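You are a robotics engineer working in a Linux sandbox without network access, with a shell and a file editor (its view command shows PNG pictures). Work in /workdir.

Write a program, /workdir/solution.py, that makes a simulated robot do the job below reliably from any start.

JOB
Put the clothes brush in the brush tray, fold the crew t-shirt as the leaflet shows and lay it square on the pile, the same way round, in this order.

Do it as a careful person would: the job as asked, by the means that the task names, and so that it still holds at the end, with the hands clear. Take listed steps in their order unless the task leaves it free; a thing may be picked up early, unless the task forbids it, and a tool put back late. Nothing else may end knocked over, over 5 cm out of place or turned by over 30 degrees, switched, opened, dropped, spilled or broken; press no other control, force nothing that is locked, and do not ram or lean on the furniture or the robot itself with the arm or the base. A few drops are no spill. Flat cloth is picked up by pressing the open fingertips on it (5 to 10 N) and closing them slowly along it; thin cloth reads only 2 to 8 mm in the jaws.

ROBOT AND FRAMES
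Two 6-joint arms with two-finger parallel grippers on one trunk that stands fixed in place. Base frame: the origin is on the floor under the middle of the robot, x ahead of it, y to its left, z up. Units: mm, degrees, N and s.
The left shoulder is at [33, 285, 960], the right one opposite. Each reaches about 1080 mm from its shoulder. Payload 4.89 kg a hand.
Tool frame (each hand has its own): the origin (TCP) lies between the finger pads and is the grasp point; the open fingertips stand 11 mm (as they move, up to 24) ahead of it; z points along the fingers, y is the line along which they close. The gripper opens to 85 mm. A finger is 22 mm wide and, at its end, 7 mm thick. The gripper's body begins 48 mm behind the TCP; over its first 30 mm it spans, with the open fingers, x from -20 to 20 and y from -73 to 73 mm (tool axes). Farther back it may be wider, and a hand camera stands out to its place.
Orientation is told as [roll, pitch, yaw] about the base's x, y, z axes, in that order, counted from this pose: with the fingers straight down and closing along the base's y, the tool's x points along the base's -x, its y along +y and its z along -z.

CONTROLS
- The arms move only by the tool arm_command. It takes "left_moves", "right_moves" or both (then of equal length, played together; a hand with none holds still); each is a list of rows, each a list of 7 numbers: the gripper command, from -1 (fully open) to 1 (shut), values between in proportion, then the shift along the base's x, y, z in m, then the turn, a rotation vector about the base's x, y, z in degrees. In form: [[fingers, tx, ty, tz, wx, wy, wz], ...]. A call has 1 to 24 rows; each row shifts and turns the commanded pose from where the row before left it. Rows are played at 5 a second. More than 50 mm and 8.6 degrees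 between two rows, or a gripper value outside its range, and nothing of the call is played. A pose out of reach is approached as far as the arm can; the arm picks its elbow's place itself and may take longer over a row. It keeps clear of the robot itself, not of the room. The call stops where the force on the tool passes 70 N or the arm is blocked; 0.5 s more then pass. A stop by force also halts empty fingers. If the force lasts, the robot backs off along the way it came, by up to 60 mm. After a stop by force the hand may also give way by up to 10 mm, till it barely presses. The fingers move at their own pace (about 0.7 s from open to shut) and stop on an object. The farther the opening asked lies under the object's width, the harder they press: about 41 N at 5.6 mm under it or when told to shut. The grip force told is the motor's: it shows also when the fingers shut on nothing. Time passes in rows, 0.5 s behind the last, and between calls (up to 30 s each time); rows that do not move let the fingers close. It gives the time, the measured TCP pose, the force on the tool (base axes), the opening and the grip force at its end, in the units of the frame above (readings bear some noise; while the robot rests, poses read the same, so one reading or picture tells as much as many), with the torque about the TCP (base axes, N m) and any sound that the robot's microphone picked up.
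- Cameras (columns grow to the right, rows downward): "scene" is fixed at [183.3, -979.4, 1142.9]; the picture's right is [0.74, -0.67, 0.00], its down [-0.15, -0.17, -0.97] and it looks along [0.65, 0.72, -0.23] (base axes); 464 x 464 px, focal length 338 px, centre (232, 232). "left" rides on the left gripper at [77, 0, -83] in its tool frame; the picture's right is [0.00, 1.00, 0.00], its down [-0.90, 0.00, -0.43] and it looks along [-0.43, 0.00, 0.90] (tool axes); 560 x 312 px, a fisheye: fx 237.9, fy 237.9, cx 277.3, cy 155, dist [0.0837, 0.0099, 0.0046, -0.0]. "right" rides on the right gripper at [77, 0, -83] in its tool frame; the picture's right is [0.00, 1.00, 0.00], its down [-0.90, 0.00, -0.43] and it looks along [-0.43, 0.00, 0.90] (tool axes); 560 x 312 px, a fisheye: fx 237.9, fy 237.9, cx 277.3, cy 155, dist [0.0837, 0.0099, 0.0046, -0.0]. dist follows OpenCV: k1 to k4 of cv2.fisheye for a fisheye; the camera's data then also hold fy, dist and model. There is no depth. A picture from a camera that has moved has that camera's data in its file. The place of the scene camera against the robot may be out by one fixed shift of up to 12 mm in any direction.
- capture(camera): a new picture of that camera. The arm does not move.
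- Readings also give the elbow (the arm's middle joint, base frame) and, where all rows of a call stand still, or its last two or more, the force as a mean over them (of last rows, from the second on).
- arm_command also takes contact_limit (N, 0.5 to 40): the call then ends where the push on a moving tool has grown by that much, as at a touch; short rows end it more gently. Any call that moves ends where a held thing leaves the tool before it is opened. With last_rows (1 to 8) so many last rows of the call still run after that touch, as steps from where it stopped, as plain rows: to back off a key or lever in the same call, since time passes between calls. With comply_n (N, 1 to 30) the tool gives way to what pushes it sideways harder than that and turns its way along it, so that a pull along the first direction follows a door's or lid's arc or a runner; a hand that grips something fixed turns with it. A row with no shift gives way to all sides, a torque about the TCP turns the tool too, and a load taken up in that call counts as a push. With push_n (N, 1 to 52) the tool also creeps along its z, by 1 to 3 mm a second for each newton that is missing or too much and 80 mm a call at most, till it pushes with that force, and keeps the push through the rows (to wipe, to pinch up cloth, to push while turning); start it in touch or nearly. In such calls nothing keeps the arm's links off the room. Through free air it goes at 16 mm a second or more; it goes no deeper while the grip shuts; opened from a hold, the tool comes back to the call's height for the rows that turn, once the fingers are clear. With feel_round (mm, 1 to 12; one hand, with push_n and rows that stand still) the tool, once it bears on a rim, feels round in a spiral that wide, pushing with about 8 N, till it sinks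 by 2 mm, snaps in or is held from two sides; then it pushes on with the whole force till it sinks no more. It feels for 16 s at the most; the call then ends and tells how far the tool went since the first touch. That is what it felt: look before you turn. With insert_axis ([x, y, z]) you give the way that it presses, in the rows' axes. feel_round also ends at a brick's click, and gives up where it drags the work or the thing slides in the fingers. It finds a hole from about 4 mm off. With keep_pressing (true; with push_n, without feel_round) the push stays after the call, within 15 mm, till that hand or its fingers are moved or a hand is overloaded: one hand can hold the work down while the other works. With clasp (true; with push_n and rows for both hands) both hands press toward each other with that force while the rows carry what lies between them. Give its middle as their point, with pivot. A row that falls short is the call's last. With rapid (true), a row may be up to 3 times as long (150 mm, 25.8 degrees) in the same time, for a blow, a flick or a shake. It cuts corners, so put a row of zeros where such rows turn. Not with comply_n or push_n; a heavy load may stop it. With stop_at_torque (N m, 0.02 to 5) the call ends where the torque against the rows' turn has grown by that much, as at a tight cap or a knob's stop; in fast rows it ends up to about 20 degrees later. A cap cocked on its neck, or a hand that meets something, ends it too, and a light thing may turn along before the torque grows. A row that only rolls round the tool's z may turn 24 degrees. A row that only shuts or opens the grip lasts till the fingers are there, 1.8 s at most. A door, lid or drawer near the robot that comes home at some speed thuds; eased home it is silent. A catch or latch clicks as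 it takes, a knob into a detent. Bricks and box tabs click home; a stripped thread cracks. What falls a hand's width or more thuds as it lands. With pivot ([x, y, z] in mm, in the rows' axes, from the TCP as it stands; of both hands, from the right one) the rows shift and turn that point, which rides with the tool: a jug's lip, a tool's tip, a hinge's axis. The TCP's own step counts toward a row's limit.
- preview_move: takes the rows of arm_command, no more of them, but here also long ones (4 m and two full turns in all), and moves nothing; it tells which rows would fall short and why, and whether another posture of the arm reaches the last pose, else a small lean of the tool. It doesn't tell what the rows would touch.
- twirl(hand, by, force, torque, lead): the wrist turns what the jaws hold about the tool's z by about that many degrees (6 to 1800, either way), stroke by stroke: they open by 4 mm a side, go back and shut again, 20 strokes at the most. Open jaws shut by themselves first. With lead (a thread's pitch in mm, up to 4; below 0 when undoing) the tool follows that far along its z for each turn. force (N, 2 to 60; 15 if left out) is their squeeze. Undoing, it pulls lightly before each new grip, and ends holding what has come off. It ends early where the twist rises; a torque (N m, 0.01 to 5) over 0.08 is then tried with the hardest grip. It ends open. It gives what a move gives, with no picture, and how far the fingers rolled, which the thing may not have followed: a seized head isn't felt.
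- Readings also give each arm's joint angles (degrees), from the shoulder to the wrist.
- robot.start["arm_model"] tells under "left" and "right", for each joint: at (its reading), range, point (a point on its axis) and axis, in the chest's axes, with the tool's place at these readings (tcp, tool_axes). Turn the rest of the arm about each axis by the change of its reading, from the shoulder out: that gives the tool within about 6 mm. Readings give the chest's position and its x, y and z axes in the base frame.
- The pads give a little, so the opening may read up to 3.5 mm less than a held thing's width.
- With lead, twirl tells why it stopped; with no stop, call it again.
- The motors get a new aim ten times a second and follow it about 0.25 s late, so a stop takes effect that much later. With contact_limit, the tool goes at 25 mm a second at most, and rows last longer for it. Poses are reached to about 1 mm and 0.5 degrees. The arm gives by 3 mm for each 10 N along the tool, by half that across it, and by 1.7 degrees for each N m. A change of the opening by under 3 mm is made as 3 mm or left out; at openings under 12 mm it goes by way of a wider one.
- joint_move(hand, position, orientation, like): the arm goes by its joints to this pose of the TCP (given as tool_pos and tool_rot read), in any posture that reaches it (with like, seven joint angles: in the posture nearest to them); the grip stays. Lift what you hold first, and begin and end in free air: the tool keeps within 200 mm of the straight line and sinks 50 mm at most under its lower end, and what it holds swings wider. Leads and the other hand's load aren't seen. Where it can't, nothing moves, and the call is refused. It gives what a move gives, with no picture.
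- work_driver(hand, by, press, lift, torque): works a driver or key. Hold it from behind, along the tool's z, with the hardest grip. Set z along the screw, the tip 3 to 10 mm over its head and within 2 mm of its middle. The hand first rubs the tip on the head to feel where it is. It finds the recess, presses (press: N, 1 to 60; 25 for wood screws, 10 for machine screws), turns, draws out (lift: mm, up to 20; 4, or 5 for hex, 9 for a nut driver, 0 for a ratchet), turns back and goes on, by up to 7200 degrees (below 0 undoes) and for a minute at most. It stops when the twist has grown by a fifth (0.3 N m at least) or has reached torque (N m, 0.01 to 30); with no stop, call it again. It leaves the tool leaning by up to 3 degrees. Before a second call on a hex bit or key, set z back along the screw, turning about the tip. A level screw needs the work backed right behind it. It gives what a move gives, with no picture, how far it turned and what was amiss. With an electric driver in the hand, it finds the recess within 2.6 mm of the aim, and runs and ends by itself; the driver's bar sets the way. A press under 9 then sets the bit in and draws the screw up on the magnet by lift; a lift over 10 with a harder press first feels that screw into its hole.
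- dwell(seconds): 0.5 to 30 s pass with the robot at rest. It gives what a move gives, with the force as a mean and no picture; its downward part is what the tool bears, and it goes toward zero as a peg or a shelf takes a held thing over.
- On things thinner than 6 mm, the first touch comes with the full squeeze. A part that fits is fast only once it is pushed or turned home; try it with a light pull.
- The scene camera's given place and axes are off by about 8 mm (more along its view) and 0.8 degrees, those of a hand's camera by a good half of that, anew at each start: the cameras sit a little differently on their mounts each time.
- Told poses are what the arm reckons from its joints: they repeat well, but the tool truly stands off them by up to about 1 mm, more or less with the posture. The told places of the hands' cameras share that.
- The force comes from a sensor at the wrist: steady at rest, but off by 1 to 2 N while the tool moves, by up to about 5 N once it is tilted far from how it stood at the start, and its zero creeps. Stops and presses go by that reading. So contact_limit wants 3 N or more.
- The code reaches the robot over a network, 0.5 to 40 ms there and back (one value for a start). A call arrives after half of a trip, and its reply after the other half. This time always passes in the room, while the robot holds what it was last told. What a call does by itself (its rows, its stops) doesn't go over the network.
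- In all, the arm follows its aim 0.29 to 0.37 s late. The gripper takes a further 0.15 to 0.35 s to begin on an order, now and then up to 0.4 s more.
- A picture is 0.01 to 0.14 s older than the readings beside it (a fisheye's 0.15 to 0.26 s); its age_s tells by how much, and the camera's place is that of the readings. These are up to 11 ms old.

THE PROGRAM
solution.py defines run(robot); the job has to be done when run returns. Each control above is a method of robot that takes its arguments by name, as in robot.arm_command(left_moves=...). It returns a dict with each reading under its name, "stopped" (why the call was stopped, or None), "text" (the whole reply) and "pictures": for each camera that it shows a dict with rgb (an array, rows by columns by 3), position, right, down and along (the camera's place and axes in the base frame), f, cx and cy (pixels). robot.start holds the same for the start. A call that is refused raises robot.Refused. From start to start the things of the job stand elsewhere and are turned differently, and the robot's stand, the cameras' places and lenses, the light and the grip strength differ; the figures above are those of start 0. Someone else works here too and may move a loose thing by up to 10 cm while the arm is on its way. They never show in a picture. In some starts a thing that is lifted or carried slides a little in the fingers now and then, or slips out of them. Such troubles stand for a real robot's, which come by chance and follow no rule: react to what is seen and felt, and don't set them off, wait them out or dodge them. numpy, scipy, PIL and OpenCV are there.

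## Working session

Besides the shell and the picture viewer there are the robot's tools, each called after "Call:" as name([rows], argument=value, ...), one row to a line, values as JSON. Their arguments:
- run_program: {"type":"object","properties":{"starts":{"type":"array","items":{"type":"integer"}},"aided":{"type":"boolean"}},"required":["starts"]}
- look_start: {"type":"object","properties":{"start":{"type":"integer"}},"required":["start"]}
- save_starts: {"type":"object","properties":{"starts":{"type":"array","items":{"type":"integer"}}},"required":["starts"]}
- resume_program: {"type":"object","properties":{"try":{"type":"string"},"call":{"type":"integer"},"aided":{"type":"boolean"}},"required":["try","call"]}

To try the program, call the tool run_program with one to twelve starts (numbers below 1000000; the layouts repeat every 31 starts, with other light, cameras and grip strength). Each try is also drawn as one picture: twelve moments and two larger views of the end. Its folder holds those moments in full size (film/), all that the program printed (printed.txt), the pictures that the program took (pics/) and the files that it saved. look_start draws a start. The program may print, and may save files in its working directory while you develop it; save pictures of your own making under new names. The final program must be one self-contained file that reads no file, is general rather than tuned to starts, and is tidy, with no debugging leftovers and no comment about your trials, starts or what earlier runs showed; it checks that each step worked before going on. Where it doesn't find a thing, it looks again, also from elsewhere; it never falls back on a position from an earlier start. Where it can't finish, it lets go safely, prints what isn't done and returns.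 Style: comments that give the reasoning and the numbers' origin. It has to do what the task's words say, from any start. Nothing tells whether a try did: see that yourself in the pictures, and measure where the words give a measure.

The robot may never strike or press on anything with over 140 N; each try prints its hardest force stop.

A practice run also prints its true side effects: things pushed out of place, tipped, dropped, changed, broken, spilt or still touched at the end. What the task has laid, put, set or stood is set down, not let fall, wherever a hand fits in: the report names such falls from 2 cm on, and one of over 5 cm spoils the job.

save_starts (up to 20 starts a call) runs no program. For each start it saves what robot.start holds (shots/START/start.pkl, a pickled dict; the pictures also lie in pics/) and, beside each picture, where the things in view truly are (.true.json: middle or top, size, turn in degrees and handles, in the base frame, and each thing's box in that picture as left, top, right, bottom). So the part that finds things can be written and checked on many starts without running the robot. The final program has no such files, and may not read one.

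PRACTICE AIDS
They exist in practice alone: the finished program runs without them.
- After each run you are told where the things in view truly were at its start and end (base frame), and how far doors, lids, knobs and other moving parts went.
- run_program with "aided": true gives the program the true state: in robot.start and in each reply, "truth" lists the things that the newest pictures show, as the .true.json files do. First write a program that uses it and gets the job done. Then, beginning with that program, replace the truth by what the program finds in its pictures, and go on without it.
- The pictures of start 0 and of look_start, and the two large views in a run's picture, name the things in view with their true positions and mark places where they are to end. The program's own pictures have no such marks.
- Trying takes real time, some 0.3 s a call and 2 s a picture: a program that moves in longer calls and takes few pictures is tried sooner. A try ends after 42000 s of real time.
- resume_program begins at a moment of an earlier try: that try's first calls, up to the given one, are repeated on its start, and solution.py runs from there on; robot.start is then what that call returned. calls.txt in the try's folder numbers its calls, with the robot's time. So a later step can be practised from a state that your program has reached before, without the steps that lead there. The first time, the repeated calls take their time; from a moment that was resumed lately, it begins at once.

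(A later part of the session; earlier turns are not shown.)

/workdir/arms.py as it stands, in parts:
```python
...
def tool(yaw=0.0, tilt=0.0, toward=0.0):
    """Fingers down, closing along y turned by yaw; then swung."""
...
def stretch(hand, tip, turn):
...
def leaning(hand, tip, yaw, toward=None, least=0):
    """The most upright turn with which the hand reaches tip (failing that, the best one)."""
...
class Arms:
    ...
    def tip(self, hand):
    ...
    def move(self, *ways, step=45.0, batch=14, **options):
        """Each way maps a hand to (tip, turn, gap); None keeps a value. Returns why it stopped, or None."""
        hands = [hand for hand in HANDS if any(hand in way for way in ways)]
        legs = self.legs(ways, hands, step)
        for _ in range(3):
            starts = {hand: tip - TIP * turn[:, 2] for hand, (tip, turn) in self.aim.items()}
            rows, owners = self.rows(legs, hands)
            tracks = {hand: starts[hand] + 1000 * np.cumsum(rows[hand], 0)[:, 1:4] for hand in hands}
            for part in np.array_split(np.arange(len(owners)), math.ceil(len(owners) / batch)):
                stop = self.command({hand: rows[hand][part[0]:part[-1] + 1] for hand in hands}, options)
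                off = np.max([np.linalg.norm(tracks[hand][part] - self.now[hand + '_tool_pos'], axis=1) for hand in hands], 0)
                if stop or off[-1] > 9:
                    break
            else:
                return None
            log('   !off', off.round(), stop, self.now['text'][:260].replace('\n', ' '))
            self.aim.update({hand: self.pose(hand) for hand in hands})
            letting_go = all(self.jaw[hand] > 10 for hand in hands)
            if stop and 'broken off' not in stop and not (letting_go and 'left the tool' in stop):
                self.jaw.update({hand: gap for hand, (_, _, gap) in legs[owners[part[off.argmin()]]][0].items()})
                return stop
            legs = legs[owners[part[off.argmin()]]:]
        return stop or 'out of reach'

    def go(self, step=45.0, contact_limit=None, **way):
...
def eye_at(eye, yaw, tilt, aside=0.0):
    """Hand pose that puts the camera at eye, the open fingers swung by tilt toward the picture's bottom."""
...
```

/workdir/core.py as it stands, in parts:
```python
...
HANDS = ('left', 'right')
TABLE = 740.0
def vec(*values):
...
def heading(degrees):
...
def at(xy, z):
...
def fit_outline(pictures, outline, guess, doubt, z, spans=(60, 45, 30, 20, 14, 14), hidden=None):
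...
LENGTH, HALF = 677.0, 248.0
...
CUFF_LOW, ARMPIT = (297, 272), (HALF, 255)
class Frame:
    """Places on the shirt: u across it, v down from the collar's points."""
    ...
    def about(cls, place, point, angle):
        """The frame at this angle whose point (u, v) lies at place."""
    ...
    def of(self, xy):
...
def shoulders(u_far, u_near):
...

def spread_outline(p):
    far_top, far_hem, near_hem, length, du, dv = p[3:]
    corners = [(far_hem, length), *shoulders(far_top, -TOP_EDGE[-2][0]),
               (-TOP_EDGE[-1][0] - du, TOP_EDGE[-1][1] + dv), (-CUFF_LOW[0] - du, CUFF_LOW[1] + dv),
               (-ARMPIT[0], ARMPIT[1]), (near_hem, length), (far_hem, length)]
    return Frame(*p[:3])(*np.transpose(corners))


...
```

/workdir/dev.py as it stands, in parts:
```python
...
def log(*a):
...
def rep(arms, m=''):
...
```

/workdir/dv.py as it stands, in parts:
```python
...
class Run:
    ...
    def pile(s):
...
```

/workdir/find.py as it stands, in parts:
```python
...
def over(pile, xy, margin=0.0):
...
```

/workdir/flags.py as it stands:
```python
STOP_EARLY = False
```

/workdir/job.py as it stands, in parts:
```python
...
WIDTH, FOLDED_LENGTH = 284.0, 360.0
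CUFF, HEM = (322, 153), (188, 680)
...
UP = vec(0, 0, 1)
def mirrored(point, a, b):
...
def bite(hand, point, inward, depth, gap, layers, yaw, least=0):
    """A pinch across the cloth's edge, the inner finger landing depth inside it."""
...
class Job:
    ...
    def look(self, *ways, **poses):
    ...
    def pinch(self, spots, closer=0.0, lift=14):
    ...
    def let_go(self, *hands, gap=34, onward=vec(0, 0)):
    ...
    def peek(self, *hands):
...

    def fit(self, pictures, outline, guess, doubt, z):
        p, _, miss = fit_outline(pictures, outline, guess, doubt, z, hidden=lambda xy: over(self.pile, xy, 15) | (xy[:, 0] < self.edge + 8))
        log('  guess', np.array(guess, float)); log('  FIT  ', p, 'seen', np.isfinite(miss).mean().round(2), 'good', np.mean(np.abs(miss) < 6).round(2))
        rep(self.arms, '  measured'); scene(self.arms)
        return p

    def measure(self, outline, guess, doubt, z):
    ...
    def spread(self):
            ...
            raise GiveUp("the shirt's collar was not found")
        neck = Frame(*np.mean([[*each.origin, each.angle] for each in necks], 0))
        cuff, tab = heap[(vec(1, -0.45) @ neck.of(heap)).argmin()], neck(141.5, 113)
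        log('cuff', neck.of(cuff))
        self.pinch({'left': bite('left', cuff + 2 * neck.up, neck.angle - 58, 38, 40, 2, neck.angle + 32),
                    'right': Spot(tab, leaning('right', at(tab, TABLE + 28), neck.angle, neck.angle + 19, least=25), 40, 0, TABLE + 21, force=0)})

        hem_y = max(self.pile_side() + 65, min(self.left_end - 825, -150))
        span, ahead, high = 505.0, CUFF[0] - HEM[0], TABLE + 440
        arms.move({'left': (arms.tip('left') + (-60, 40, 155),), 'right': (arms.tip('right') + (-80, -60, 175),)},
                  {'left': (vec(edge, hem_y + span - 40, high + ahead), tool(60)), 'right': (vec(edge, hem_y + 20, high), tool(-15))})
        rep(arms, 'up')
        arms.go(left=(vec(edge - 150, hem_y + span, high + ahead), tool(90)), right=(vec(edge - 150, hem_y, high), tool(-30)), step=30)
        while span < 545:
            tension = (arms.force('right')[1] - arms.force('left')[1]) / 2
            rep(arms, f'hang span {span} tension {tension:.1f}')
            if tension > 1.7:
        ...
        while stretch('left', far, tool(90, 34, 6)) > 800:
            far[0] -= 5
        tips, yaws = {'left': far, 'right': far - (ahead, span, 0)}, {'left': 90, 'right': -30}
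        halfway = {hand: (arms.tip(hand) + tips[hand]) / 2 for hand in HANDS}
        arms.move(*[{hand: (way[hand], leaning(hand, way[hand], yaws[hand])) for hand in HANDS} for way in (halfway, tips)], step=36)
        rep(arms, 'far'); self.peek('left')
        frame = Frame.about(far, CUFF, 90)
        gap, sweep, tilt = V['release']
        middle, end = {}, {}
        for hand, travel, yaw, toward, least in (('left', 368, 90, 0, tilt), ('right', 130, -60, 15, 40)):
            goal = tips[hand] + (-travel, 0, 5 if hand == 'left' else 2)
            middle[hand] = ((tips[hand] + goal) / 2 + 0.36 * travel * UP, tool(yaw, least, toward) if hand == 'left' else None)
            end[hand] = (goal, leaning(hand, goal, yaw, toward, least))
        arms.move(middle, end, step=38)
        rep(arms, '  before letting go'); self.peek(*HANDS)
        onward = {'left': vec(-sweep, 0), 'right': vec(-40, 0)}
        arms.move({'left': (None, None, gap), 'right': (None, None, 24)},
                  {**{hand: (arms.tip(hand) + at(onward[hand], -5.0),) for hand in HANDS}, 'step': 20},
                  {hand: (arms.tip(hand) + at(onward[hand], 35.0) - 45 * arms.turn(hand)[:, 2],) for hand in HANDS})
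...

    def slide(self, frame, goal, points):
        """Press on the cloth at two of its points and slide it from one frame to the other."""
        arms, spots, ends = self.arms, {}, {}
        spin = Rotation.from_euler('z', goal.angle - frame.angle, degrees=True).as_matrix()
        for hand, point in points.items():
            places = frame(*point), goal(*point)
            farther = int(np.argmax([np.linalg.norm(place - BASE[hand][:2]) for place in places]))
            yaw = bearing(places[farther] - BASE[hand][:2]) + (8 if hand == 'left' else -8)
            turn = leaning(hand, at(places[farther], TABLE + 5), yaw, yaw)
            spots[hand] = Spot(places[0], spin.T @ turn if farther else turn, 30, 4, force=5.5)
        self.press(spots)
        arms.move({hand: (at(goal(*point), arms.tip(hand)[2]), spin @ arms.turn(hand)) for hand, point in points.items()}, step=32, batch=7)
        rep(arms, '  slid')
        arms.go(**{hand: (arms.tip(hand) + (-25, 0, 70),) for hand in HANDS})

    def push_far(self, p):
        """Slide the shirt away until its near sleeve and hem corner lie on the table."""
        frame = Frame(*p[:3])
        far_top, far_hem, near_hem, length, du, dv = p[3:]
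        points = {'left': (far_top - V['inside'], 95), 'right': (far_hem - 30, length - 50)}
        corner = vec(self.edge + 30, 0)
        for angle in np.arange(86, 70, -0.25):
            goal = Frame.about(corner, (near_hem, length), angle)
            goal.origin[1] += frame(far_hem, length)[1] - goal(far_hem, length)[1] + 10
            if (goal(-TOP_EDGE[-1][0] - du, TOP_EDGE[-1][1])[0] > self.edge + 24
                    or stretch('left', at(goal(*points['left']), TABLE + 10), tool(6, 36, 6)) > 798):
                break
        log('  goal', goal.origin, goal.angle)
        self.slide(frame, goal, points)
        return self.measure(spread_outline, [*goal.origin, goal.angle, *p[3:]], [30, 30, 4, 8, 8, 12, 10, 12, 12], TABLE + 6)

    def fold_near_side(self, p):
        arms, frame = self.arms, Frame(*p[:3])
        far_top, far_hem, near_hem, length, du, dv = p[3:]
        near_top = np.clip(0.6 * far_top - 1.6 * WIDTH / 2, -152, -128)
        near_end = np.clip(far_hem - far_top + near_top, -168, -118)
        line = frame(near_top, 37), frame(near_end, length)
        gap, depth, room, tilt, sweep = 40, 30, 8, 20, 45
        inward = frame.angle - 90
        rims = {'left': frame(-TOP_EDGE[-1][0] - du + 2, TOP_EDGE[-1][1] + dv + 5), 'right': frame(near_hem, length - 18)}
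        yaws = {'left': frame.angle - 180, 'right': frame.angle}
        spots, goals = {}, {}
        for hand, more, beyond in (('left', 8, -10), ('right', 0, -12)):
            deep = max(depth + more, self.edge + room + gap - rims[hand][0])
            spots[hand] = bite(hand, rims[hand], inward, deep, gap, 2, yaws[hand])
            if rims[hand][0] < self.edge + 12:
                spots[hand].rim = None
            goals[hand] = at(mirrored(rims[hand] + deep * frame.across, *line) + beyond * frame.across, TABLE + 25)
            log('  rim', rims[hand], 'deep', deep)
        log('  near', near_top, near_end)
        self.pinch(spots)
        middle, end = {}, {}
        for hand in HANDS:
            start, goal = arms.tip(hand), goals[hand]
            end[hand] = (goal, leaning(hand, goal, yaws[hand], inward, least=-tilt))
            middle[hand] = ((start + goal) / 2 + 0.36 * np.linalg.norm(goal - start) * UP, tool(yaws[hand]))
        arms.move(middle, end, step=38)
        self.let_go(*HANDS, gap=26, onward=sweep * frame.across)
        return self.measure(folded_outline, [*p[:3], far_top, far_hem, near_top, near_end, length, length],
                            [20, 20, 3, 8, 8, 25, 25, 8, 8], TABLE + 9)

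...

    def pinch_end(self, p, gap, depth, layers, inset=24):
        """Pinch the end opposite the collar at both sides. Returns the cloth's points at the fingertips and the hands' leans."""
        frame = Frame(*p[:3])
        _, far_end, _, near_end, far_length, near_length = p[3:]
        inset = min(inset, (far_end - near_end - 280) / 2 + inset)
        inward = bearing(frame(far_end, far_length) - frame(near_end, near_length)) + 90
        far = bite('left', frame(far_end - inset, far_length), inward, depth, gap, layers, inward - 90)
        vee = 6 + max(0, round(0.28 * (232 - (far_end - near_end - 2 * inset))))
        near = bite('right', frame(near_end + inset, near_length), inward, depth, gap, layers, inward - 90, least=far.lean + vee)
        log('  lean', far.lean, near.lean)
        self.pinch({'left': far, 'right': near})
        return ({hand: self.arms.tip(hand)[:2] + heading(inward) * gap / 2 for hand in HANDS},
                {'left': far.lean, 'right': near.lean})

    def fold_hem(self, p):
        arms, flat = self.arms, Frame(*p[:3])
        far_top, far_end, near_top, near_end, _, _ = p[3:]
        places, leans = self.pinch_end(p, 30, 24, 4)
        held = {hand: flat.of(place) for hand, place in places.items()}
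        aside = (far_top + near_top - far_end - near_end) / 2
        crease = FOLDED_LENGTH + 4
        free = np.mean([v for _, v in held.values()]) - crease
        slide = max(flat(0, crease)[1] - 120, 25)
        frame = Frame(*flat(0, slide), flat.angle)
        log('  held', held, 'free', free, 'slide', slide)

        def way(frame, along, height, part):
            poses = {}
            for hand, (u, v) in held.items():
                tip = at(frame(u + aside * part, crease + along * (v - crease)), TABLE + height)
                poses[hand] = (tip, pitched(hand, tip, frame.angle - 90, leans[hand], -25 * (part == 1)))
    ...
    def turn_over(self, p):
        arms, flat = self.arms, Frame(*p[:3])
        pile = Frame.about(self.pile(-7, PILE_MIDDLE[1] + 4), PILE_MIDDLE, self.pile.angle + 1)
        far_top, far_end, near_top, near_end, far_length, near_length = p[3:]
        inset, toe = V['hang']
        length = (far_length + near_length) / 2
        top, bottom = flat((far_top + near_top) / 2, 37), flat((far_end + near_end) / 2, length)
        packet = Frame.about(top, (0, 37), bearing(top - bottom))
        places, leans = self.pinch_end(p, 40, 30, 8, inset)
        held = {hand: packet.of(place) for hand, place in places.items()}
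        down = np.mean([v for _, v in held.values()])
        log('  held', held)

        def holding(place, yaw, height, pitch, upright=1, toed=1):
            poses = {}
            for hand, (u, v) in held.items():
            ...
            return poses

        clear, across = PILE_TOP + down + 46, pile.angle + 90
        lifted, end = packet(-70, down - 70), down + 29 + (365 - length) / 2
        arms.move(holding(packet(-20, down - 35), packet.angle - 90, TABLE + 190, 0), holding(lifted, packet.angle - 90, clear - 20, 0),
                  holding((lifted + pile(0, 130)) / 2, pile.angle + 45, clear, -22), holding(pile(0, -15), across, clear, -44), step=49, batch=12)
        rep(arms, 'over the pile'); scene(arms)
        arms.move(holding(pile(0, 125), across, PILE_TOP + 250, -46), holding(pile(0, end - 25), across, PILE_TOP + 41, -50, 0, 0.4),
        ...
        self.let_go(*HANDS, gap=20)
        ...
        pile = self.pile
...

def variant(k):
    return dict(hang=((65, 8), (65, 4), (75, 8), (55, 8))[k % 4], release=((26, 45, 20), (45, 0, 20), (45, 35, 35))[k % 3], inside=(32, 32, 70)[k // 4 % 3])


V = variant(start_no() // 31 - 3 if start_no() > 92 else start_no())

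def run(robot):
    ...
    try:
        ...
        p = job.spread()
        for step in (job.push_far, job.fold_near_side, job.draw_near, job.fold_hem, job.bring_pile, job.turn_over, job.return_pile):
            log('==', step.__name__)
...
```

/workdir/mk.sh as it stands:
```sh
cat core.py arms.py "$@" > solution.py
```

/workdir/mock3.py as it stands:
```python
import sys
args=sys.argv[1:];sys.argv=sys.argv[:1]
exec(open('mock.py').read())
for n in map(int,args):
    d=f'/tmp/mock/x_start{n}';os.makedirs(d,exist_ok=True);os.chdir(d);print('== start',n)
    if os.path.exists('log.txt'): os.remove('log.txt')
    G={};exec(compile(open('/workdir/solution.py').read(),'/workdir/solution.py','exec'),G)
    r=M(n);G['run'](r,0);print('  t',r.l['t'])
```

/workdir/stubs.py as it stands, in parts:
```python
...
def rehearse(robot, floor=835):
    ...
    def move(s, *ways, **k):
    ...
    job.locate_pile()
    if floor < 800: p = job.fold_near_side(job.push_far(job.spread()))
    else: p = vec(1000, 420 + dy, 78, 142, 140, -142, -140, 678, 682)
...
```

```bash
cd /workdir && cut -c1-330 runs/023_start4/log.txt | tail -13 | sed 's/another posture of the arm reaches the last pose//g; s/would fall short//g'; for s in 1073 1100 1158; do echo == $s; sed -n '/== turn_over/,/over the pile/p' runs/022_start$s/log.txt | grep -v truth | cut -c1-420 | tail -7; done; grep -n "arm_command" runs/022_start1073/calls.txt | tail -22 | cut -c1-200 | head -5
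```

```text
760 4 22 1130 -3 240 | left hand : row 1, 2, 3, 4, 5, 6 (row 1: joint 3 at its end (1 is at the shoulder); short by 56.0 mm and 35.0 degrees; ) right hand : row 1 (row 1: the arm would meet the other arm; short by 22.0 mm and 2.0 degrees; another pos
760 4 22 1130 15 110 | every row is in reach 40
760 4 22 1130 15 160 | every row is in reach 41
760 4 22 1130 15 200 | every row is in reach 42
760 4 22 1130 15 240 | every row is in reach 44
760 4 22 1130 30 110 | every row is in reach 45
760 4 22 1130 30 160 | every row is in reach 46
760 4 22 1130 30 200 | every row is in reach 47
760 4 22 1130 30 240 | every row is in reach 48
760 4 22 1130 45 110 | every row is in reach 49
760 4 22 1130 45 160 | every row is in reach 51
760 4 22 1130 45 200 | every row is in reach 52
760 4 22 1130 45 240 | every row is in reach 53
== 1073
  shut t=230.5 real=5614 l:[845.6 154.6 748.4] F[-1.1, 2.1, 10.1] gap 8.5/20.3 r:[673.7 160.5 750.9] F[-1.2, 1.8, 8.0] gap 6.7/20.8 
  pinched t=232.4 real=5693 l:[845.2 153.2 756. ] F[0.1, 0.3, 0.1] gap 7.0/21.1 r:[673.2 159.7 759.4] F[-1.1, 0.7, 0.8] gap 6.3/21.2 
  held {'left': array([ 88.9, 325.6]), 'right': array([-87.1, 322.6])}
   !off [303. 257. 211. 166. 124.  83.  41.  43.  84.  85. 100. 124.] None t: 234.7 left_tool_pos: [790.8, 239.6, 1112.1] left_tool_rot: [-3.3, 7.9, -2.1] left_ft_force: [-0.6, -0.4, -1.2] left_moment: [0.08, -0.06, -0.02] left_finger_gap: 6.7 left_gripper_force: 20.9 left_joint angles: [2.5, 43.5, 0.0, 32.2, 67.8, 86.7, 0.4] left_el
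   !off [ 33.  76.  77.  94. 120. 150. 183. 217.] None t: 235.5 left_tool_pos: [790.9, 239.7, 1111.9] left_tool_rot: [-3.3, 8.1, -2.1] left_ft_force: [-0.4, -0.8, -0.9] left_moment: [0.15, -0.04, -0.04] left_finger_gap: 6.7 left_gripper_force: 21.0 left_joint angles: [2.5, 43.6, 0.0, 32.0, 67.6, 86.6, 0.4] left_el
   !off [ 37.  75.  76.  93. 119. 150. 182. 216.] None t: 236.3 left_tool_pos: [789.6, 242.4, 1122.1] left_tool_rot: [-3.7, 8.2, -2.2] left_ft_force: [-0.4, -0.3, -1.4] left_moment: [0.08, -0.01, 0.0] left_finger_gap: 6.7 left_gripper_force: 20.8 left_joint angles: [2.2, 43.9, 0.0, 29.9, 65.7, 86.3, 0.0] left_elbo
over the pile t=236.3 real=5830 l:[ 786.3  241.  1099.4] F[-0.4, -0.3, -1.4] gap 6.7/20.8 r:[ 622.6  237.2 1056.4] F[-1.6, 1.0, -0.7] gap 5.9/20.9 
== 1100
  shut t=224.0 real=5400 l:[841.1 162.4 746.9] F[-0.4, 1.0, 7.6] gap 7.5/40.5 r:[688.1 159.7 751.2] F[-0.6, -5.3, 9.3] gap 4.9/41.2 
  pinched t=225.0 real=5476 l:[840.5 162.8 756.7] F[0.6, 1.1, -0.3] gap 7.2/40.9 r:[688.  159.8 760.3] F[-0.1, -1.9, 0.6] gap 4.3/40.6 
  held {'left': array([ 77.7, 321.3]), 'right': array([-76.4, 322.3])}
   !off [302. 257. 211. 166. 125.  84.  43.  27.  68.  70.  88. 114.] None t: 227.5 left_tool_pos: [783.8, 245.8, 1110.1] left_tool_rot: [0.4, 7.9, -0.8] left_ft_force: [-0.1, 0.5, -1.4] left_moment: [-0.05, 0.0, 0.02] left_finger_gap: 7.2 left_gripper_force: 40.6 left_joint angles: [3.2, 42.0, 0.0, 35.1, 69.2, 90.1, 2.4] left_elbow:
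   !off [ 30.  64.  67.  86. 113. 143. 175. 209.] None t: 228.4 left_tool_pos: [782.3, 247.1, 1120.1] left_tool_rot: [0.4, 7.9, -0.8] left_ft_force: [0.4, 0.4, -1.7] left_moment: [-0.03, 0.1, 0.01] left_finger_gap: 7.2 left_gripper_force: 40.3 left_joint angles: [3.1, 42.1, 0.0, 33.3, 67.6, 90.1, 2.2] left_elbow: 
   !off [ 32.  64.  67.  86. 113. 143. 175. 209.] stopped in row 1 (left hand): the arm was blocked (arm near the other arm); the commanded pose is now the measured one t: 229.0 left_tool_pos: [782.4, 247.2, 1120.0] left_tool_rot: [0.5, 7.9, -0.8] left_ft_force: [0.3, 0.7, -1.6] left_moment: [-0.06, 0.08, 0.02] left_finger_gap: 7.2 left_gripper_force: 41.0 left_joint angles: [3.1, 42.2, 0.0, 33.3, 67.6, 90.1, 2.3] le
over the pile t=229.0 real=5640 l:[ 779.2  247.4 1097.2] F[0.3, 0.7, -1.6] gap 7.2/41.0 r:[ 634.5  240.4 1066.1] F[0.6, -2.4, -0.5] gap 4.3/40.7 stopped in row 1 (left hand): the arm was blocked (arm near the other arm); the commanded pose is now the measured one
== 1158
  shut t=230.3 real=5516 l:[806.9 172.  748.9] F[1.2, 1.7, 10.2] gap 6.7/42.8 r:[673.4 181.6 753.8] F[0.2, 0.5, 9.1] gap 5.8/42.4 
  pinched t=231.4 real=5560 l:[805.8 171.2 757. ] F[0.3, 0.7, 0.2] gap 6.1/42.8 r:[673.3 180.5 762.9] F[-0.2, -0.5, 1.1] gap 5.8/42.8 
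  held {'left': array([ 65.5, 319.5]), 'right': array([-64.9, 321.1])}
   !off [297. 252. 208. 163. 122.  81.  40.  16.  57.  60.  78. 103.] None t: 233.9 left_tool_pos: [756.3, 258.6, 1107.0] left_tool_rot: [-0.2, 7.9, -5.8] left_ft_force: [0.4, 0.0, -1.3] left_moment: [0.02, 0.05, -0.01] left_finger_gap: 6.1 left_gripper_force: 43.1 left_joint angles: [2.4, 35.8, 0.0, 46.1, 74.0, 90.3, -3.4] left_elbo
   !off [ 25.  54.  57.  76. 101. 129. 159. 190. 221.] None t: 234.8 left_tool_pos: [752.2, 261.2, 1127.1] left_tool_rot: [-0.1, 7.8, -5.8] left_ft_force: [-0.2, 0.4, -1.2] left_moment: [-0.02, -0.03, -0.01] left_finger_gap: 6.1 left_gripper_force: 42.9 left_joint angles: [2.2, 35.4, 0.0, 43.6, 71.3, 90.4, -3.6] left_e
   !off [ 24.  51.  55.  74. 100. 129. 159. 190. 221.] None t: 235.7 left_tool_pos: [749.4, 262.8, 1136.7] left_tool_rot: [0.2, 8.2, -5.3] left_ft_force: [-0.1, -0.1, -1.9] left_moment: [0.03, 0.01, -0.03] left_finger_gap: 6.1 left_gripper_force: 42.9 left_joint angles: [2.1, 35.6, 0.0, 41.9, 69.3, 90.6, -3.1] left_elb
over the pile t=235.7 real=5718 l:[ 746.1  263.2 1113.9] F[-0.1, -0.1, -1.9] gap 6.1/42.9 r:[ 624.2  267.3 1077. ] F[0.7, -1.7, 0.6] gap 5.8/43.0 
228:228 274.7 s arm_command
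230:230 278.1 s arm_command
231:231 279.3 s arm_command
232:232 280.7 s arm_command
233:233 284.0 s arm_command
```

Call:
run_program(starts=[0,3,6,7], aided=true)

```text
start 0: the program ran to its end; ended at 8 s after 33 calls; force stops 0; side effects: none; picture: runs/024_start0/film.png
truly, at the start (base frame, mm): clothes brush middle [821.0, -484.0, 796.0], turned -78.0 degrees; crew tray top [726.0, 347.0, 744.0], turned 8.0 degrees; orange crew t-shirt middle [845.0, 15.0, 749.0], its own corners (two of the hem, then the upper outer ends) [[927.0, -86.0, 775.0], [772.0, 81.0, 765.0], [892.0, -300.0, 741.0], [832.0, 367.0, 741.0]], the middle of its top edge [1032.0, 58.0, 742.0], 50% lying open; brush tray middle [726.0, 347.0, 751.0], turned 8.0 degrees
truly, at the end (base frame, mm): clothes brush middle [821.0, -484.0, 796.0], turned -78.0 degrees; crew tray top [726.0, 347.0, 744.0], turned 8.0 degrees; orange crew t-shirt middle [845.0, 15.0, 749.0], its own corners (two of the hem, then the upper outer ends) [[927.0, -86.0, 775.0], [772.0, 81.0, 765.0], [892.0, -300.0, 741.0], [832.0, 367.0, 741.0]], the middle of its top edge [1032.0, 58.0, 742.0], 50% lying open; brush tray middle [726.0, 347.0, 751.0], turned 8.0 degrees

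start 3: the program ran to its end; ended at 8 s after 33 calls; force stops 0; side effects: none; picture: runs/024_start3/film.png
truly, at the start (base frame, mm): clothes brush middle [850.0, -380.0, 796.0], turned -81.0 degrees; crew tray top [694.0, 403.0, 744.0], turned -16.0 degrees; orange crew t-shirt middle [845.0, 115.0, 749.0], its own corners (two of the hem, then the upper outer ends) [[927.0, 14.0, 775.0], [772.0, 181.0, 765.0], [892.0, -200.0, 741.0], [832.0, 467.0, 741.0]], the middle of its top edge [1032.0, 158.0, 742.0], 50% lying open; brush tray middle [694.0, 403.0, 751.0], turned -16.0 degrees; folded crew t-shirt middle [861.0, -393.0, 769.0], turned -92.0 degrees; folded crew t-shirt middle [866.0, -392.0, 749.0], turned -94.0 degrees
truly, at the end (base frame, mm): clothes brush middle [850.0, -380.0, 796.0], turned -81.0 degrees; crew tray top [694.0, 403.0, 744.0], turned -16.0 degrees; orange crew t-shirt middle [845.0, 115.0, 749.0], its own corners (two of the hem, then the upper outer ends) [[927.0, 14.0, 775.0], [772.0, 181.0, 765.0], [892.0, -200.0, 741.0], [832.0, 467.0, 741.0]], the middle of its top edge [1032.0, 158.0, 742.0], 50% lying open; brush tray middle [694.0, 403.0, 751.0], turned -16.0 degrees

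start 6: the program ran to its end; ended at 9 s after 33 calls; force stops 0; side effects: none; picture: runs/024_start6/film.png
truly, at the start (base frame, mm): clothes brush middle [890.0, -364.0, 796.0], turned -67.0 degrees; crew tray top [753.0, 386.0, 744.0], turned -7.0 degrees; orange crew t-shirt middle [895.0, 165.0, 749.0], its own corners (two of the hem, then the upper outer ends) [[977.0, 64.0, 775.0], [822.0, 231.0, 765.0], [942.0, -150.0, 741.0], [882.0, 517.0, 741.0]], the middle of its top edge [1082.0, 208.0, 742.0], 50% lying open; brush tray middle [753.0, 386.0, 751.0], turned -7.0 degrees
truly, at the end (base frame, mm): clothes brush middle [890.0, -364.0, 796.0], turned -67.0 degrees; crew tray top [753.0, 386.0, 744.0], turned -7.0 degrees; orange crew t-shirt middle [895.0, 165.0, 749.0], its own corners (two of the hem, then the upper outer ends) [[977.0, 64.0, 775.0], [822.0, 231.0, 765.0], [942.0, -150.0, 741.0], [882.0, 517.0, 741.0]], the middle of its top edge [1082.0, 208.0, 742.0], 50% lying open; brush tray middle [753.0, 386.0, 751.0], turned -7.0 degrees

start 7: the program ran to its end; ended at 8 s after 33 calls; force stops 0; side effects: none; picture: runs/024_start7/film.png
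truly, at the start (base frame, mm): clothes brush middle [830.0, -501.0, 796.0], turned -73.0 degrees; crew tray top [720.0, 348.0, 744.0], turned 1.0 degrees; orange crew t-shirt middle [845.0, 15.0, 749.0], its own corners (two of the hem, then the upper outer ends) [[927.0, -86.0, 775.0], [772.0, 81.0, 765.0], [892.0, -300.0, 741.0], [832.0, 367.0, 741.0]], the middle of its top edge [1032.0, 58.0, 742.0], 50% lying open; brush tray middle [720.0, 348.0, 751.0], turned 1.0 degrees; folded crew t-shirt middle [842.0, -512.0, 769.0], turned -83.0 degrees; folded crew t-shirt middle [845.0, -501.0, 749.0], turned -86.0 degrees
truly, at the end (base frame, mm): clothes brush middle [830.0, -501.0, 796.0], turned -73.0 degrees; crew tray top [720.0, 348.0, 744.0], turned 1.0 degrees; orange crew t-shirt middle [845.0, 15.0, 749.0], its own corners (two of the hem, then the upper outer ends) [[927.0, -86.0, 775.0], [772.0, 81.0, 765.0], [892.0, -300.0, 741.0], [832.0, 367.0, 741.0]], the middle of its top edge [1032.0, 58.0, 742.0], 50% lying open; brush tray middle [720.0, 348.0, 751.0], turned 1.0 degrees
```

```bash
cd /workdir && cat > pv.py <<'EOF'
import sys,re
for f in sys.argv[1:]:
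    for l in open(f).read().split('\n')[1:]:
        if not l or 'every row' in l: continue
        head,t=l.split('|')
        print(head,[(m[0],[330 if int(r)==1 else 280-10*int(r) for r in re.findall(r'\d+',m[1])][::max(1,len(re.findall(r'\d+',m[1]))-1)],m[2][:22]) for m in re.findall(r'(left|right) hand would fall short: row ([\d, ]+).*?\(row \d+: ([^;]*)',t)])
EOF
python pv.py runs/024_start*/log.txt | cut -c1-170
```

```text
700 0 22 930 -3 110  [('left', [330], 'the arm would meet the'), ('right', [330], 'the arm would meet the')]
700 0 22 930 -3 160  [('left', [330], 'the arm would meet the'), ('right', [330], 'the arm would meet the')]
700 0 22 930 -3 200  [('left', [330, 100], 'the arm would meet the'), ('right', [330], 'the arm would meet the')]
700 0 22 930 -3 240  [('left', [330], 'the arm would meet the'), ('right', [330], 'the arm would meet the')]
700 0 22 1130 -3 200  [('left', [330, 100], 'the arm would meet the'), ('right', [330, 260], 'the arm would meet the')]
700 0 22 1130 -3 240  [('left', [330], 'the arm would meet the'), ('right', [330], 'the arm would meet the')]
700 4 22 930 -3 110  [('left', [330, 260], 'the arm would meet the'), ('right', [330, 260], 'the arm would meet the')]
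700 4 22 930 -3 160  [('left', [330], 'the arm would meet the'), ('right', [330], 'the arm would meet the')]
700 4 22 930 -3 200  [('left', [330], 'the arm would meet the'), ('right', [330], 'the arm would meet the')]
700 4 22 930 -3 240  [('left', [330], 'the arm would meet the'), ('right', [330], 'the arm would meet the')]
700 4 22 930 15 240  [('right', [330], 'the arm would meet the')]
700 4 22 1130 -3 200  [('left', [260, 230], 'the arm would meet the')]
700 4 22 1130 -3 240  [('left', [260], 'the arm would meet the'), ('right', [330, 260], 'the arm would meet the')]
700 8 22 930 -3 110  [('left', [330], 'the arm would meet the'), ('right', [330], 'the arm would meet the')]
700 8 22 930 -3 160  [('left', [330], 'the arm would meet the'), ('right', [330], 'the arm would meet the')]
700 8 22 930 -3 200  [('left', [330], 'the arm would meet the'), ('right', [330], 'the arm would meet the')]
700 8 22 930 -3 240  [('left', [330], 'the arm would meet the'), ('right', [330], 'the arm would meet the')]
700 8 22 930 15 240  [('right', [330], 'the arm would meet the')]
700 8 22 1130 -3 110  [('left', [330], 'joint 3 at its end (1 ')]
700 8 22 1130 -3 160  [('left', [330], 'joint 3 at its end (1 ')]
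700 8 22 1130 -3 200  [('left', [330, 210], 'joint 3 at its end (1 '), ('right', [330, 260], 'the arm would meet the')]
700 8 22 1130 -3 240  [('left', [330], 'the arm would meet the'), ('right', [330], 'the arm would meet the')]
760 8 22 930 -3 110  [('left', [330], 'joint 3 at its end (1 ')]
760 8 22 930 -3 160  [('left', [330, 230], 'joint 3 at its end (1 ')]
760 8 22 930 -3 200  [('left', [330, 260], 'joint 3 at its end (1 '), ('right', [330, 260], 'the arm would meet the')]
760 8 22 930 -3 240  [('left', [330, 260], 'joint 3 at its end (1 '), ('right', [330, 260], 'the arm would meet the')]
760 8 22 1130 -3 110  [('left', [330, 190], 'joint 3 at its end (1 ')]
760 8 22 1130 -3 160  [('left', [330, 190], 'joint 3 at its end (1 ')]
760 8 22 1130 -3 200  [('left', [330, 180], 'joint 3 at its end (1 '), ('right', [330], 'the arm would meet the')]
760 8 22 1130 -3 240  [('left', [330, 170], 'joint 3 at its end (1 '), ('right', [330, 250], 'the arm would meet the')]
```

```bash
cd /workdir && python - <<'EOF'
s=open('job.py').read()
a=s.index("        span, ahead, high = 505.0"); b=s.index("    def slide(self")
s=s[:a]+'''        span, ahead, high = 512.0, CUFF[0] - HEM[0], TABLE + 440

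        def line(x, z, left_x, left_z):
            return {'left': (vec(left_x, hem_y + span, left_z),), 'right': (vec(x, hem_y, z),)}

        arms.move({'left': (arms.tip('left') + (-60, 40, 155),), 'right': (arms.tip('right') + (-80, -60, 175),)},
                  {'left': (vec(edge, hem_y + span - 45, high + ahead), tool(60)), 'right': (vec(edge, hem_y + 20, high), tool(-15))})
        rep(arms, 'up')
        arms.go(left=(vec(edge - 150, hem_y + span, high + ahead), tool(90)), right=(vec(edge - 150, hem_y, high), tool(-30)), step=30)
        rep(arms, 'hang'); self.peek('right')
        arms.move(line(edge - 90, TABLE + 37, edge - 90 + 0.3 * ahead, TABLE + 37 + ahead), line(edge + 40, TABLE + 42, edge + 40 + ahead, TABLE + 42))
        rep(arms, 'edge')
        far = vec(edge + 520, hem_y + span, TABLE + 20)
        while stretch('left', far, tool(90, 34, 6)) > 800:
            far[0] -= 5
        tips, yaws = {'left': far, 'right': far - (ahead, span, 0)}, {'left': 90, 'right': -30}
        halfway = {hand: (arms.tip(hand) + tips[hand]) / 2 for hand in HANDS}
        arms.move(*[{hand: (way[hand], leaning(hand, way[hand], yaws[hand])) for hand in HANDS} for way in (halfway, tips)], step=36)
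        rep(arms, 'far')
        self.let_go('right', gap=45, onward=vec(V['sweep'], 0))
        pictures = self.look(right=eye_at(vec(620, hem_y + 230, 1250), 0, 10))
        return self.fit(pictures, open_outline, [*Frame.about(far, CUFF, 90).origin, 90, 240, 245, 680], [30, 30, 5, 15, 15, 8], TABLE + 4,
                        lambda xy: np.linalg.norm(xy - far[:2], axis=1) < 230)

    def carry_flap(self, goals, yaws, onward):
        """Take the pinched edge over in an arch, and leave it with a stroke that tips the pinched pleats onward."""
        middle, end = {}, {}
        for hand in HANDS:
            start, goal = self.arms.tip(hand), at(goals[hand], TABLE + 25)
            apex = (start + goal) / 2 + 0.36 * np.linalg.norm(goal - start) * UP
            middle[hand] = apex, leaning(hand, apex, np.mean(yaws[hand]))
            end[hand] = goal, leaning(hand, goal, yaws[hand][1], 0, least=round(-20 * np.sign(onward[0])))
        self.arms.move(middle, end, step=38)
        self.let_go(*HANDS, gap=26, onward=45 * onward)

    def fold_far_side(self, p):
        frame, (_, far_hem, length) = Frame(*p[:3]), p[3:]
        log('  T at', frame.of(self.arms.tip('left')))
        slant, depth = V['slant'], 36
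        rim, inward = frame(far_hem - 12 * (slant < 45), length - 12 * (slant >= 45)), frame.angle + slant
        self.pinch({'right': bite('right', rim, inward, depth, 40, 2, inward - 90)})
        u, v = frame.of(rim + depth * heading(inward))
        self.carry_flap({'left': frame(V['cuff'], 140), 'right': frame(WIDTH - u + 10, v)},
                        {'left': (90, 90), 'right': (inward - 90, inward - 90 + (60 if slant > 45 else -60))}, -frame.across)
        return self.measure(spread_outline, [*p[:3], 142, 142, -239, length, 8, 0], [15, 15, 3, 25, 25, 3, 8, 3, 3], TABLE + 6)

'''+s[b:]
s=s.replace('''    def fit(self, pictures, outline, guess, doubt, z):
        p, _, miss = fit_outline(pictures, outline, guess, doubt, z, hidden=lambda xy: over(self.pile, xy, 15) | (xy[:, 0] < self.edge + 8))''','''    def fit(self, pictures, outline, guess, doubt, z, covered=lambda xy: False):
        p, _, miss = fit_outline(pictures, outline, guess, doubt, z,
                                 hidden=lambda xy: over(self.pile, xy, 15) | (xy[:, 0] < self.edge + 8) | covered(xy))''')
a=s.index("        middle, end = {}, {}\n        for hand in HANDS:\n            start, goal = arms.tip(hand), goals[hand]"); b=s.index("        return self.measure(folded_outline, [*p[:3], far_top, far_hem, near_top")
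s=s[:a]+"        self.carry_flap(goals, {hand: (yaw, yaw) for hand, yaw in yaws.items()}, frame.across)\n"+s[b:]
s=s.replace("gap, depth, room, tilt, sweep = 40, 30, 8, 20, 45","gap, depth, room = 40, 30, 8")
s=s.replace("goals[hand] = at(mirrored(rims[hand] + deep * frame.across, *line) + beyond * frame.across, TABLE + 25)","goals[hand] = mirrored(rims[hand] + deep * frame.across, *line) + beyond * frame.across")
s=s.replace("far_top - V['inside'], 95","far_top - 70, 95")
s=s.replace("slide = max(flat(0, crease)[1] - 120, 25)","slide = max(flat(0, crease)[1] - (540 - 0.7 * self.edge), 25)")
s=s.replace("        inset, toe = V['hang']\n","        inset, toe = (far_end - near_end - 175) / 2, V['toe']\n")
s=s.replace("        inset = min(inset, (far_end - near_end - 280) / 2 + inset)\n","")
s=s.replace("    def pinch_end(self, p, gap, depth, layers, inset=24):","    def pinch_end(self, p, gap, depth, layers, inset):")
s=s.replace("places, leans = self.pinch_end(p, 30, 24, 4)","places, leans = self.pinch_end(p, 30, 24, 4, min(24, (far_end - near_end - 232) / 2))")
s=s.replace('''        lifted, end = packet(-70, down - 70), down + 29 + (365 - length) / 2
        arms.move(holding(packet(-20, down - 35), packet.angle - 90, TABLE + 190, 0), holding(lifted, packet.angle - 90, clear - 20, 0),
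                  holding((lifted + pile(0, 130)) / 2, pile.angle + 45, clear, -22), holding(pile(0, -15), across, clear, -44), step=49, batch=12)
''','''        lifted, end = packet(-30, down - 45), down + 29 + (365 - length) / 2
        stop = arms.move(holding(packet(-10, down - 25), packet.angle - 78, TABLE + 190, 0), holding(lifted, packet.angle - 58, clear - 20, -8),
                         holding((lifted + pile(0, 100)) / 2, pile.angle + 60, clear, -26), holding(pile(0, -15), across, clear, -44), step=49, batch=12)
''')
a=s.index("def variant(k)"); b=s.index("V = variant(")
s=s[:a]+'''def variant(k):
    return dict(sweep=(0, 45)[k % 2], slant=(60, 30)[k // 2 % 2], cuff=(-66, -80, -54)[k // 4 % 3], toe=(4, 8, 0)[k % 3])


'''+s[b:]
s=s.replace("for step in (job.push_far,","for step in (job.fold_far_side, job.push_far,")
open('job.py','w').write(s)
s=open('core.py').read()
s=s.replace("def spread_outline(p):",'''def open_outline(p):
    far_top, far_hem, length = p[3:]
    corners = [(-HALF, length), (far_hem, length), (far_top, ARMPIT[1]), *shoulders(207, -207)]
    return Frame(*p[:3])(*np.transpose(corners))


def spread_outline(p):''')
open('core.py','w').write(s)
s=open('arms.py').read()
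s=s.replace("self.now['text'][:260].replace('\\n', ' ')","self.now[hands[0] + '_tool_pos'], self.now['text'][-200:].replace('\\n', ' ')")
open('arms.py','w').write(s)
s=open('stubs.py').read()
s=s.replace("job.push_far(job.spread())","job.push_far(job.fold_far_side(job.spread()))")
open('stubs.py','w').write(s)
EOF
sh mk.sh find.py dev.py flags.py job.py stubs.py; python mock3.py 0 9 23 2 10 6 1 2>&1 | uniq | awk '{k=$1 $2; if(k!=p||$1!~/!!/)print; p=k}' | head -120
```

```text
== start 0
  draw_near
  fold_hem
  bring_pile
  turn_over
  return_pile
  t 146.4
== start 9
  draw_near
  fold_hem
  bring_pile
  turn_over
  return_pile
  t 145.0
== start 23
!!REACH right [ 956.   56. 1005.] 817
  draw_near
  fold_hem
  bring_pile
  turn_over
  return_pile
  t 142.8
== start 2
  draw_near
  fold_hem
  bring_pile
  turn_over
  return_pile
  t 142.8
== start 10
  draw_near
  fold_hem
  bring_pile
  turn_over
  return_pile
  t 142.9
== start 6
  draw_near
  fold_hem
  bring_pile
  turn_over
  return_pile
  t 143.1
== start 1
  draw_near
  fold_hem
  bring_pile
  turn_over
  return_pile
  t 144.0
```

```bash
cd /workdir && python - <<'EOF'
s=open('job.py').read()
s=s.replace('''        middle, end = {}, {}
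        for hand in HANDS:
            start, goal = self.arms.tip(hand), at(goals[hand], TABLE + 25)''','''        middle, end, tilt = {}, {}, -20 if onward[0] > 0 else 20
        for hand in HANDS:
            start, goal = self.arms.tip(hand), at(goals[hand], TABLE + 25)''')
s=s.replace("leaning(hand, apex, np.mean(yaws[hand]))","leaning(hand, apex, np.mean(yaws[hand]), 0, max(tilt, 0))")
s=s.replace("yaws[hand][1], 0, least=round(-20 * np.sign(onward[0])))","yaws[hand][1], 0, tilt)")
open('job.py','w').write(s)
EOF
sh mk.sh find.py dev.py flags.py job.py stubs.py; python mock3.py 0 23 10 2>&1 | uniq | grep '!!' | head
```

```text
!!REACH right [ 956.   56. 1005.] 817
```

Call:
run_program(starts=[1,7,10,0,23], aided=true)

```text
start 1: the program ran to its end; ended at 94 s after 44 calls; force stops 0; side effects: none; picture: runs/025_start1/film.png
truly, at the start (base frame, mm): clothes brush middle [838.0, -384.0, 796.0], turned -85.0 degrees; crew tray top [698.0, 391.0, 744.0], turned -21.0 degrees; orange crew t-shirt middle [845.0, 115.0, 749.0], its own corners (two of the hem, then the upper outer ends) [[927.0, 14.0, 775.0], [772.0, 181.0, 765.0], [892.0, -200.0, 741.0], [832.0, 467.0, 741.0]], the middle of its top edge [1032.0, 158.0, 742.0], 50% lying open; brush tray middle [698.0, 391.0, 751.0], turned -21.0 degrees
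truly, at the end (base frame, mm): clothes brush middle [838.0, -384.0, 796.0], turned -85.0 degrees; crew tray top [698.0, 391.0, 744.0], turned -21.0 degrees; orange crew t-shirt middle [845.0, 115.0, 749.0], its own corners (two of the hem, then the upper outer ends) [[927.0, 14.0, 775.0], [772.0, 181.0, 765.0], [892.0, -200.0, 741.0], [832.0, 467.0, 741.0]], the middle of its top edge [1032.0, 158.0, 742.0], 50% lying open; folded crew t-shirt middle [848.0, -397.0, 769.0], turned -95.0 degrees; folded crew t-shirt middle [853.0, -399.0, 749.0], turned -98.0 degrees; brush tray middle [698.0, 391.0, 751.0], turned -21.0 degrees

start 7: the program ran to its end; ended at 97 s after 46 calls; force stops 0; side effects: none; picture: runs/025_start7/film.png
truly, at the start (base frame, mm): clothes brush middle [830.0, -501.0, 796.0], turned -73.0 degrees; crew tray top [720.0, 348.0, 744.0], turned 1.0 degrees; orange crew t-shirt middle [845.0, 15.0, 749.0], its own corners (two of the hem, then the upper outer ends) [[927.0, -86.0, 775.0], [772.0, 81.0, 765.0], [892.0, -300.0, 741.0], [832.0, 367.0, 741.0]], the middle of its top edge [1032.0, 58.0, 742.0], 50% lying open; brush tray middle [720.0, 348.0, 751.0], turned 1.0 degrees; folded crew t-shirt middle [842.0, -512.0, 769.0], turned -83.0 degrees; folded crew t-shirt middle [845.0, -501.0, 749.0], turned -86.0 degrees
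truly, at the end (base frame, mm): clothes brush middle [830.0, -501.0, 796.0], turned -73.0 degrees; crew tray top [720.0, 348.0, 744.0], turned 1.0 degrees; orange crew t-shirt middle [845.0, 15.0, 749.0], its own corners (two of the hem, then the upper outer ends) [[927.0, -86.0, 775.0], [772.0, 81.0, 765.0], [892.0, -300.0, 741.0], [832.0, 367.0, 741.0]], the middle of its top edge [1032.0, 58.0, 742.0], 50% lying open; folded crew t-shirt middle [842.0, -512.0, 769.0], turned -83.0 degrees; folded crew t-shirt middle [845.0, -501.0, 749.0], turned -86.0 degrees; brush tray middle [720.0, 348.0, 751.0], turned 1.0 degrees

start 10: the program ran to its end; ended at 92 s after 44 calls; force stops 0; side effects: none; picture: runs/025_start10/film.png
truly, at the start (base frame, mm): clothes brush middle [876.0, -371.0, 796.0], turned -83.0 degrees; crew tray top [755.0, 383.0, 744.0], turned -20.0 degrees; orange crew t-shirt middle [895.0, 115.0, 749.0], its own corners (two of the hem, then the upper outer ends) [[977.0, 14.0, 775.0], [822.0, 181.0, 765.0], [942.0, -200.0, 741.0], [882.0, 467.0, 741.0]], the middle of its top edge [1082.0, 158.0, 742.0], 50% lying open; brush tray middle [755.0, 383.0, 751.0], turned -20.0 degrees
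truly, at the end (base frame, mm): clothes brush middle [876.0, -371.0, 796.0], turned -83.0 degrees; crew tray top [755.0, 383.0, 744.0], turned -20.0 degrees; orange crew t-shirt middle [895.0, 115.0, 749.0], its own corners (two of the hem, then the upper outer ends) [[977.0, 14.0, 775.0], [822.0, 181.0, 765.0], [942.0, -200.0, 741.0], [882.0, 467.0, 741.0]], the middle of its top edge [1082.0, 158.0, 742.0], 50% lying open; folded crew t-shirt middle [886.0, -384.0, 769.0], turned -94.0 degrees; folded crew t-shirt middle [891.0, -385.0, 749.0], turned -96.0 degrees; brush tray middle [755.0, 383.0, 751.0], turned -20.0 degrees

start 0: the program ran to its end; ended at 99 s after 46 calls; force stops 0; side effects: none; picture: runs/025_start0/film.png
truly, at the start (base frame, mm): clothes brush middle [821.0, -484.0, 796.0], turned -78.0 degrees; crew tray top [726.0, 347.0, 744.0], turned 8.0 degrees; orange crew t-shirt middle [845.0, 15.0, 749.0], its own corners (two of the hem, then the upper outer ends) [[927.0, -86.0, 775.0], [772.0, 81.0, 765.0], [892.0, -300.0, 741.0], [832.0, 367.0, 741.0]], the middle of its top edge [1032.0, 58.0, 742.0], 50% lying open; brush tray middle [726.0, 347.0, 751.0], turned 8.0 degrees
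truly, at the end (base frame, mm): clothes brush middle [821.0, -484.0, 796.0], turned -78.0 degrees; crew tray top [726.0, 347.0, 744.0], turned 8.0 degrees; orange crew t-shirt middle [845.0, 15.0, 749.0], its own corners (two of the hem, then the upper outer ends) [[927.0, -86.0, 775.0], [772.0, 81.0, 765.0], [892.0, -300.0, 741.0], [832.0, 367.0, 741.0]], the middle of its top edge [1032.0, 58.0, 742.0], 50% lying open; folded crew t-shirt middle [833.0, -496.0, 769.0], turned -88.0 degrees; folded crew t-shirt middle [838.0, -491.0, 749.0], turned -91.0 degrees; brush tray middle [726.0, 347.0, 751.0], turned 8.0 degrees

start 23: the program ran to its end; ended at 100 s after 44 calls; force stops 0; side effects: none; picture: runs/025_start23/film.png
truly, at the start (base frame, mm): clothes brush middle [876.0, -315.0, 796.0], turned -75.0 degrees; crew tray top [746.0, 529.0, 744.0], turned -17.0 degrees; orange crew t-shirt middle [895.0, 215.0, 749.0], its own corners (two of the hem, then the upper outer ends) [[977.0, 114.0, 775.0], [822.0, 281.0, 765.0], [942.0, -100.0, 741.0], [883.0, 567.0, 741.0]], the middle of its top edge [1082.0, 258.0, 742.0], 50% lying open; brush tray middle [746.0, 529.0, 751.0], turned -17.0 degrees
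truly, at the end (base frame, mm): clothes brush middle [876.0, -315.0, 796.0], turned -75.0 degrees; crew tray top [746.0, 529.0, 744.0], turned -17.0 degrees; orange crew t-shirt middle [895.0, 215.0, 749.0], its own corners (two of the hem, then the upper outer ends) [[977.0, 114.0, 775.0], [822.0, 281.0, 765.0], [942.0, -100.0, 741.0], [883.0, 567.0, 741.0]], the middle of its top edge [1082.0, 258.0, 742.0], 50% lying open; folded crew t-shirt middle [888.0, -327.0, 769.0], turned -86.0 degrees; folded crew t-shirt middle [892.0, -319.0, 749.0], turned -89.0 degrees; brush tray middle [746.0, 529.0, 751.0], turned -17.0 degrees
```

```bash
cd /workdir; grep -c '!' runs/025_start*/log.txt; grep '!' runs/025_start*/log.txt | cut -c1-300; sed -n '/== turn_over/,$p' runs/025_start7/log.txt | cut -c1-200 | head -12
```

```text
runs/025_start0/log.txt:0
runs/025_start1/log.txt:0
runs/025_start10/log.txt:0
runs/025_start23/log.txt:0
runs/025_start7/log.txt:0
== turn_over
  lean 0 22
press t=59.1 real=187 l:[845.9 133.9 835. ] F[-0.5, 0.6, -0.3] gap 40.3/0.1 r:[668.1 135.4 834.5] F[-1.4, 1.0, 0.6] gap 39.7/0.0 
  shut t=60.7 real=194 l:[845.8 134.3 836.9] F[-0.2, 0.3, -0.6] gap 0.0/28.0 r:[668.7 135.1 836.1] F[-1.1, 0.7, 0.0] gap 0.0/32.0 
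  pinched t=61.9 real=199 l:[845.9 134.3 850.7] F[-0.1, 0.0, -0.3] gap 0.0/28.3 r:[668.8 135.2 850.2] F[-1.5, 0.5, -0.2] gap 0.0/31.3 
  held {'left': array([ 87.5, 330. ]), 'right': array([-87.5, 330. ])}
over the pile t=67.7 real=220 l:[ 980.    33.9 1155.9] F[-0.9, 0.7, -0.1] gap 0.0/28.9 r:[ 995.9 -139.5 1154.3] F[-1.4, 2.1, 0.2] gap 0.0/31.3 
  before letting go t=72.3 real=239 l:[605.7  -5.2 835.1] F[-0.1, 1.1, 0.0] gap 0.0/28.4 r:[ 622.2 -178.8  834.6] F[-1.7, 2.5, 1.6] gap 0.0/31.8 
print [797.  -80.6] 5 match 1
  print at [0. 0.] 0
  measured t=83.5 real=267 l:[ 561.9  560.5 1080.1] F[-0.1, -0.3, -0.3] gap 85.3/0.0 r:[ 739.9  -90.9 1114. ] F[0.5, 0.2, 0.1] gap 85.3/0.1 
== return_pile
```

```bash
cd /workdir && sh mk.sh find.py dev.py flags.py job.py && cp job.py job_026.py && python -c "import ast;ast.parse(open('solution.py').read())"
```

```text
(no output)
```

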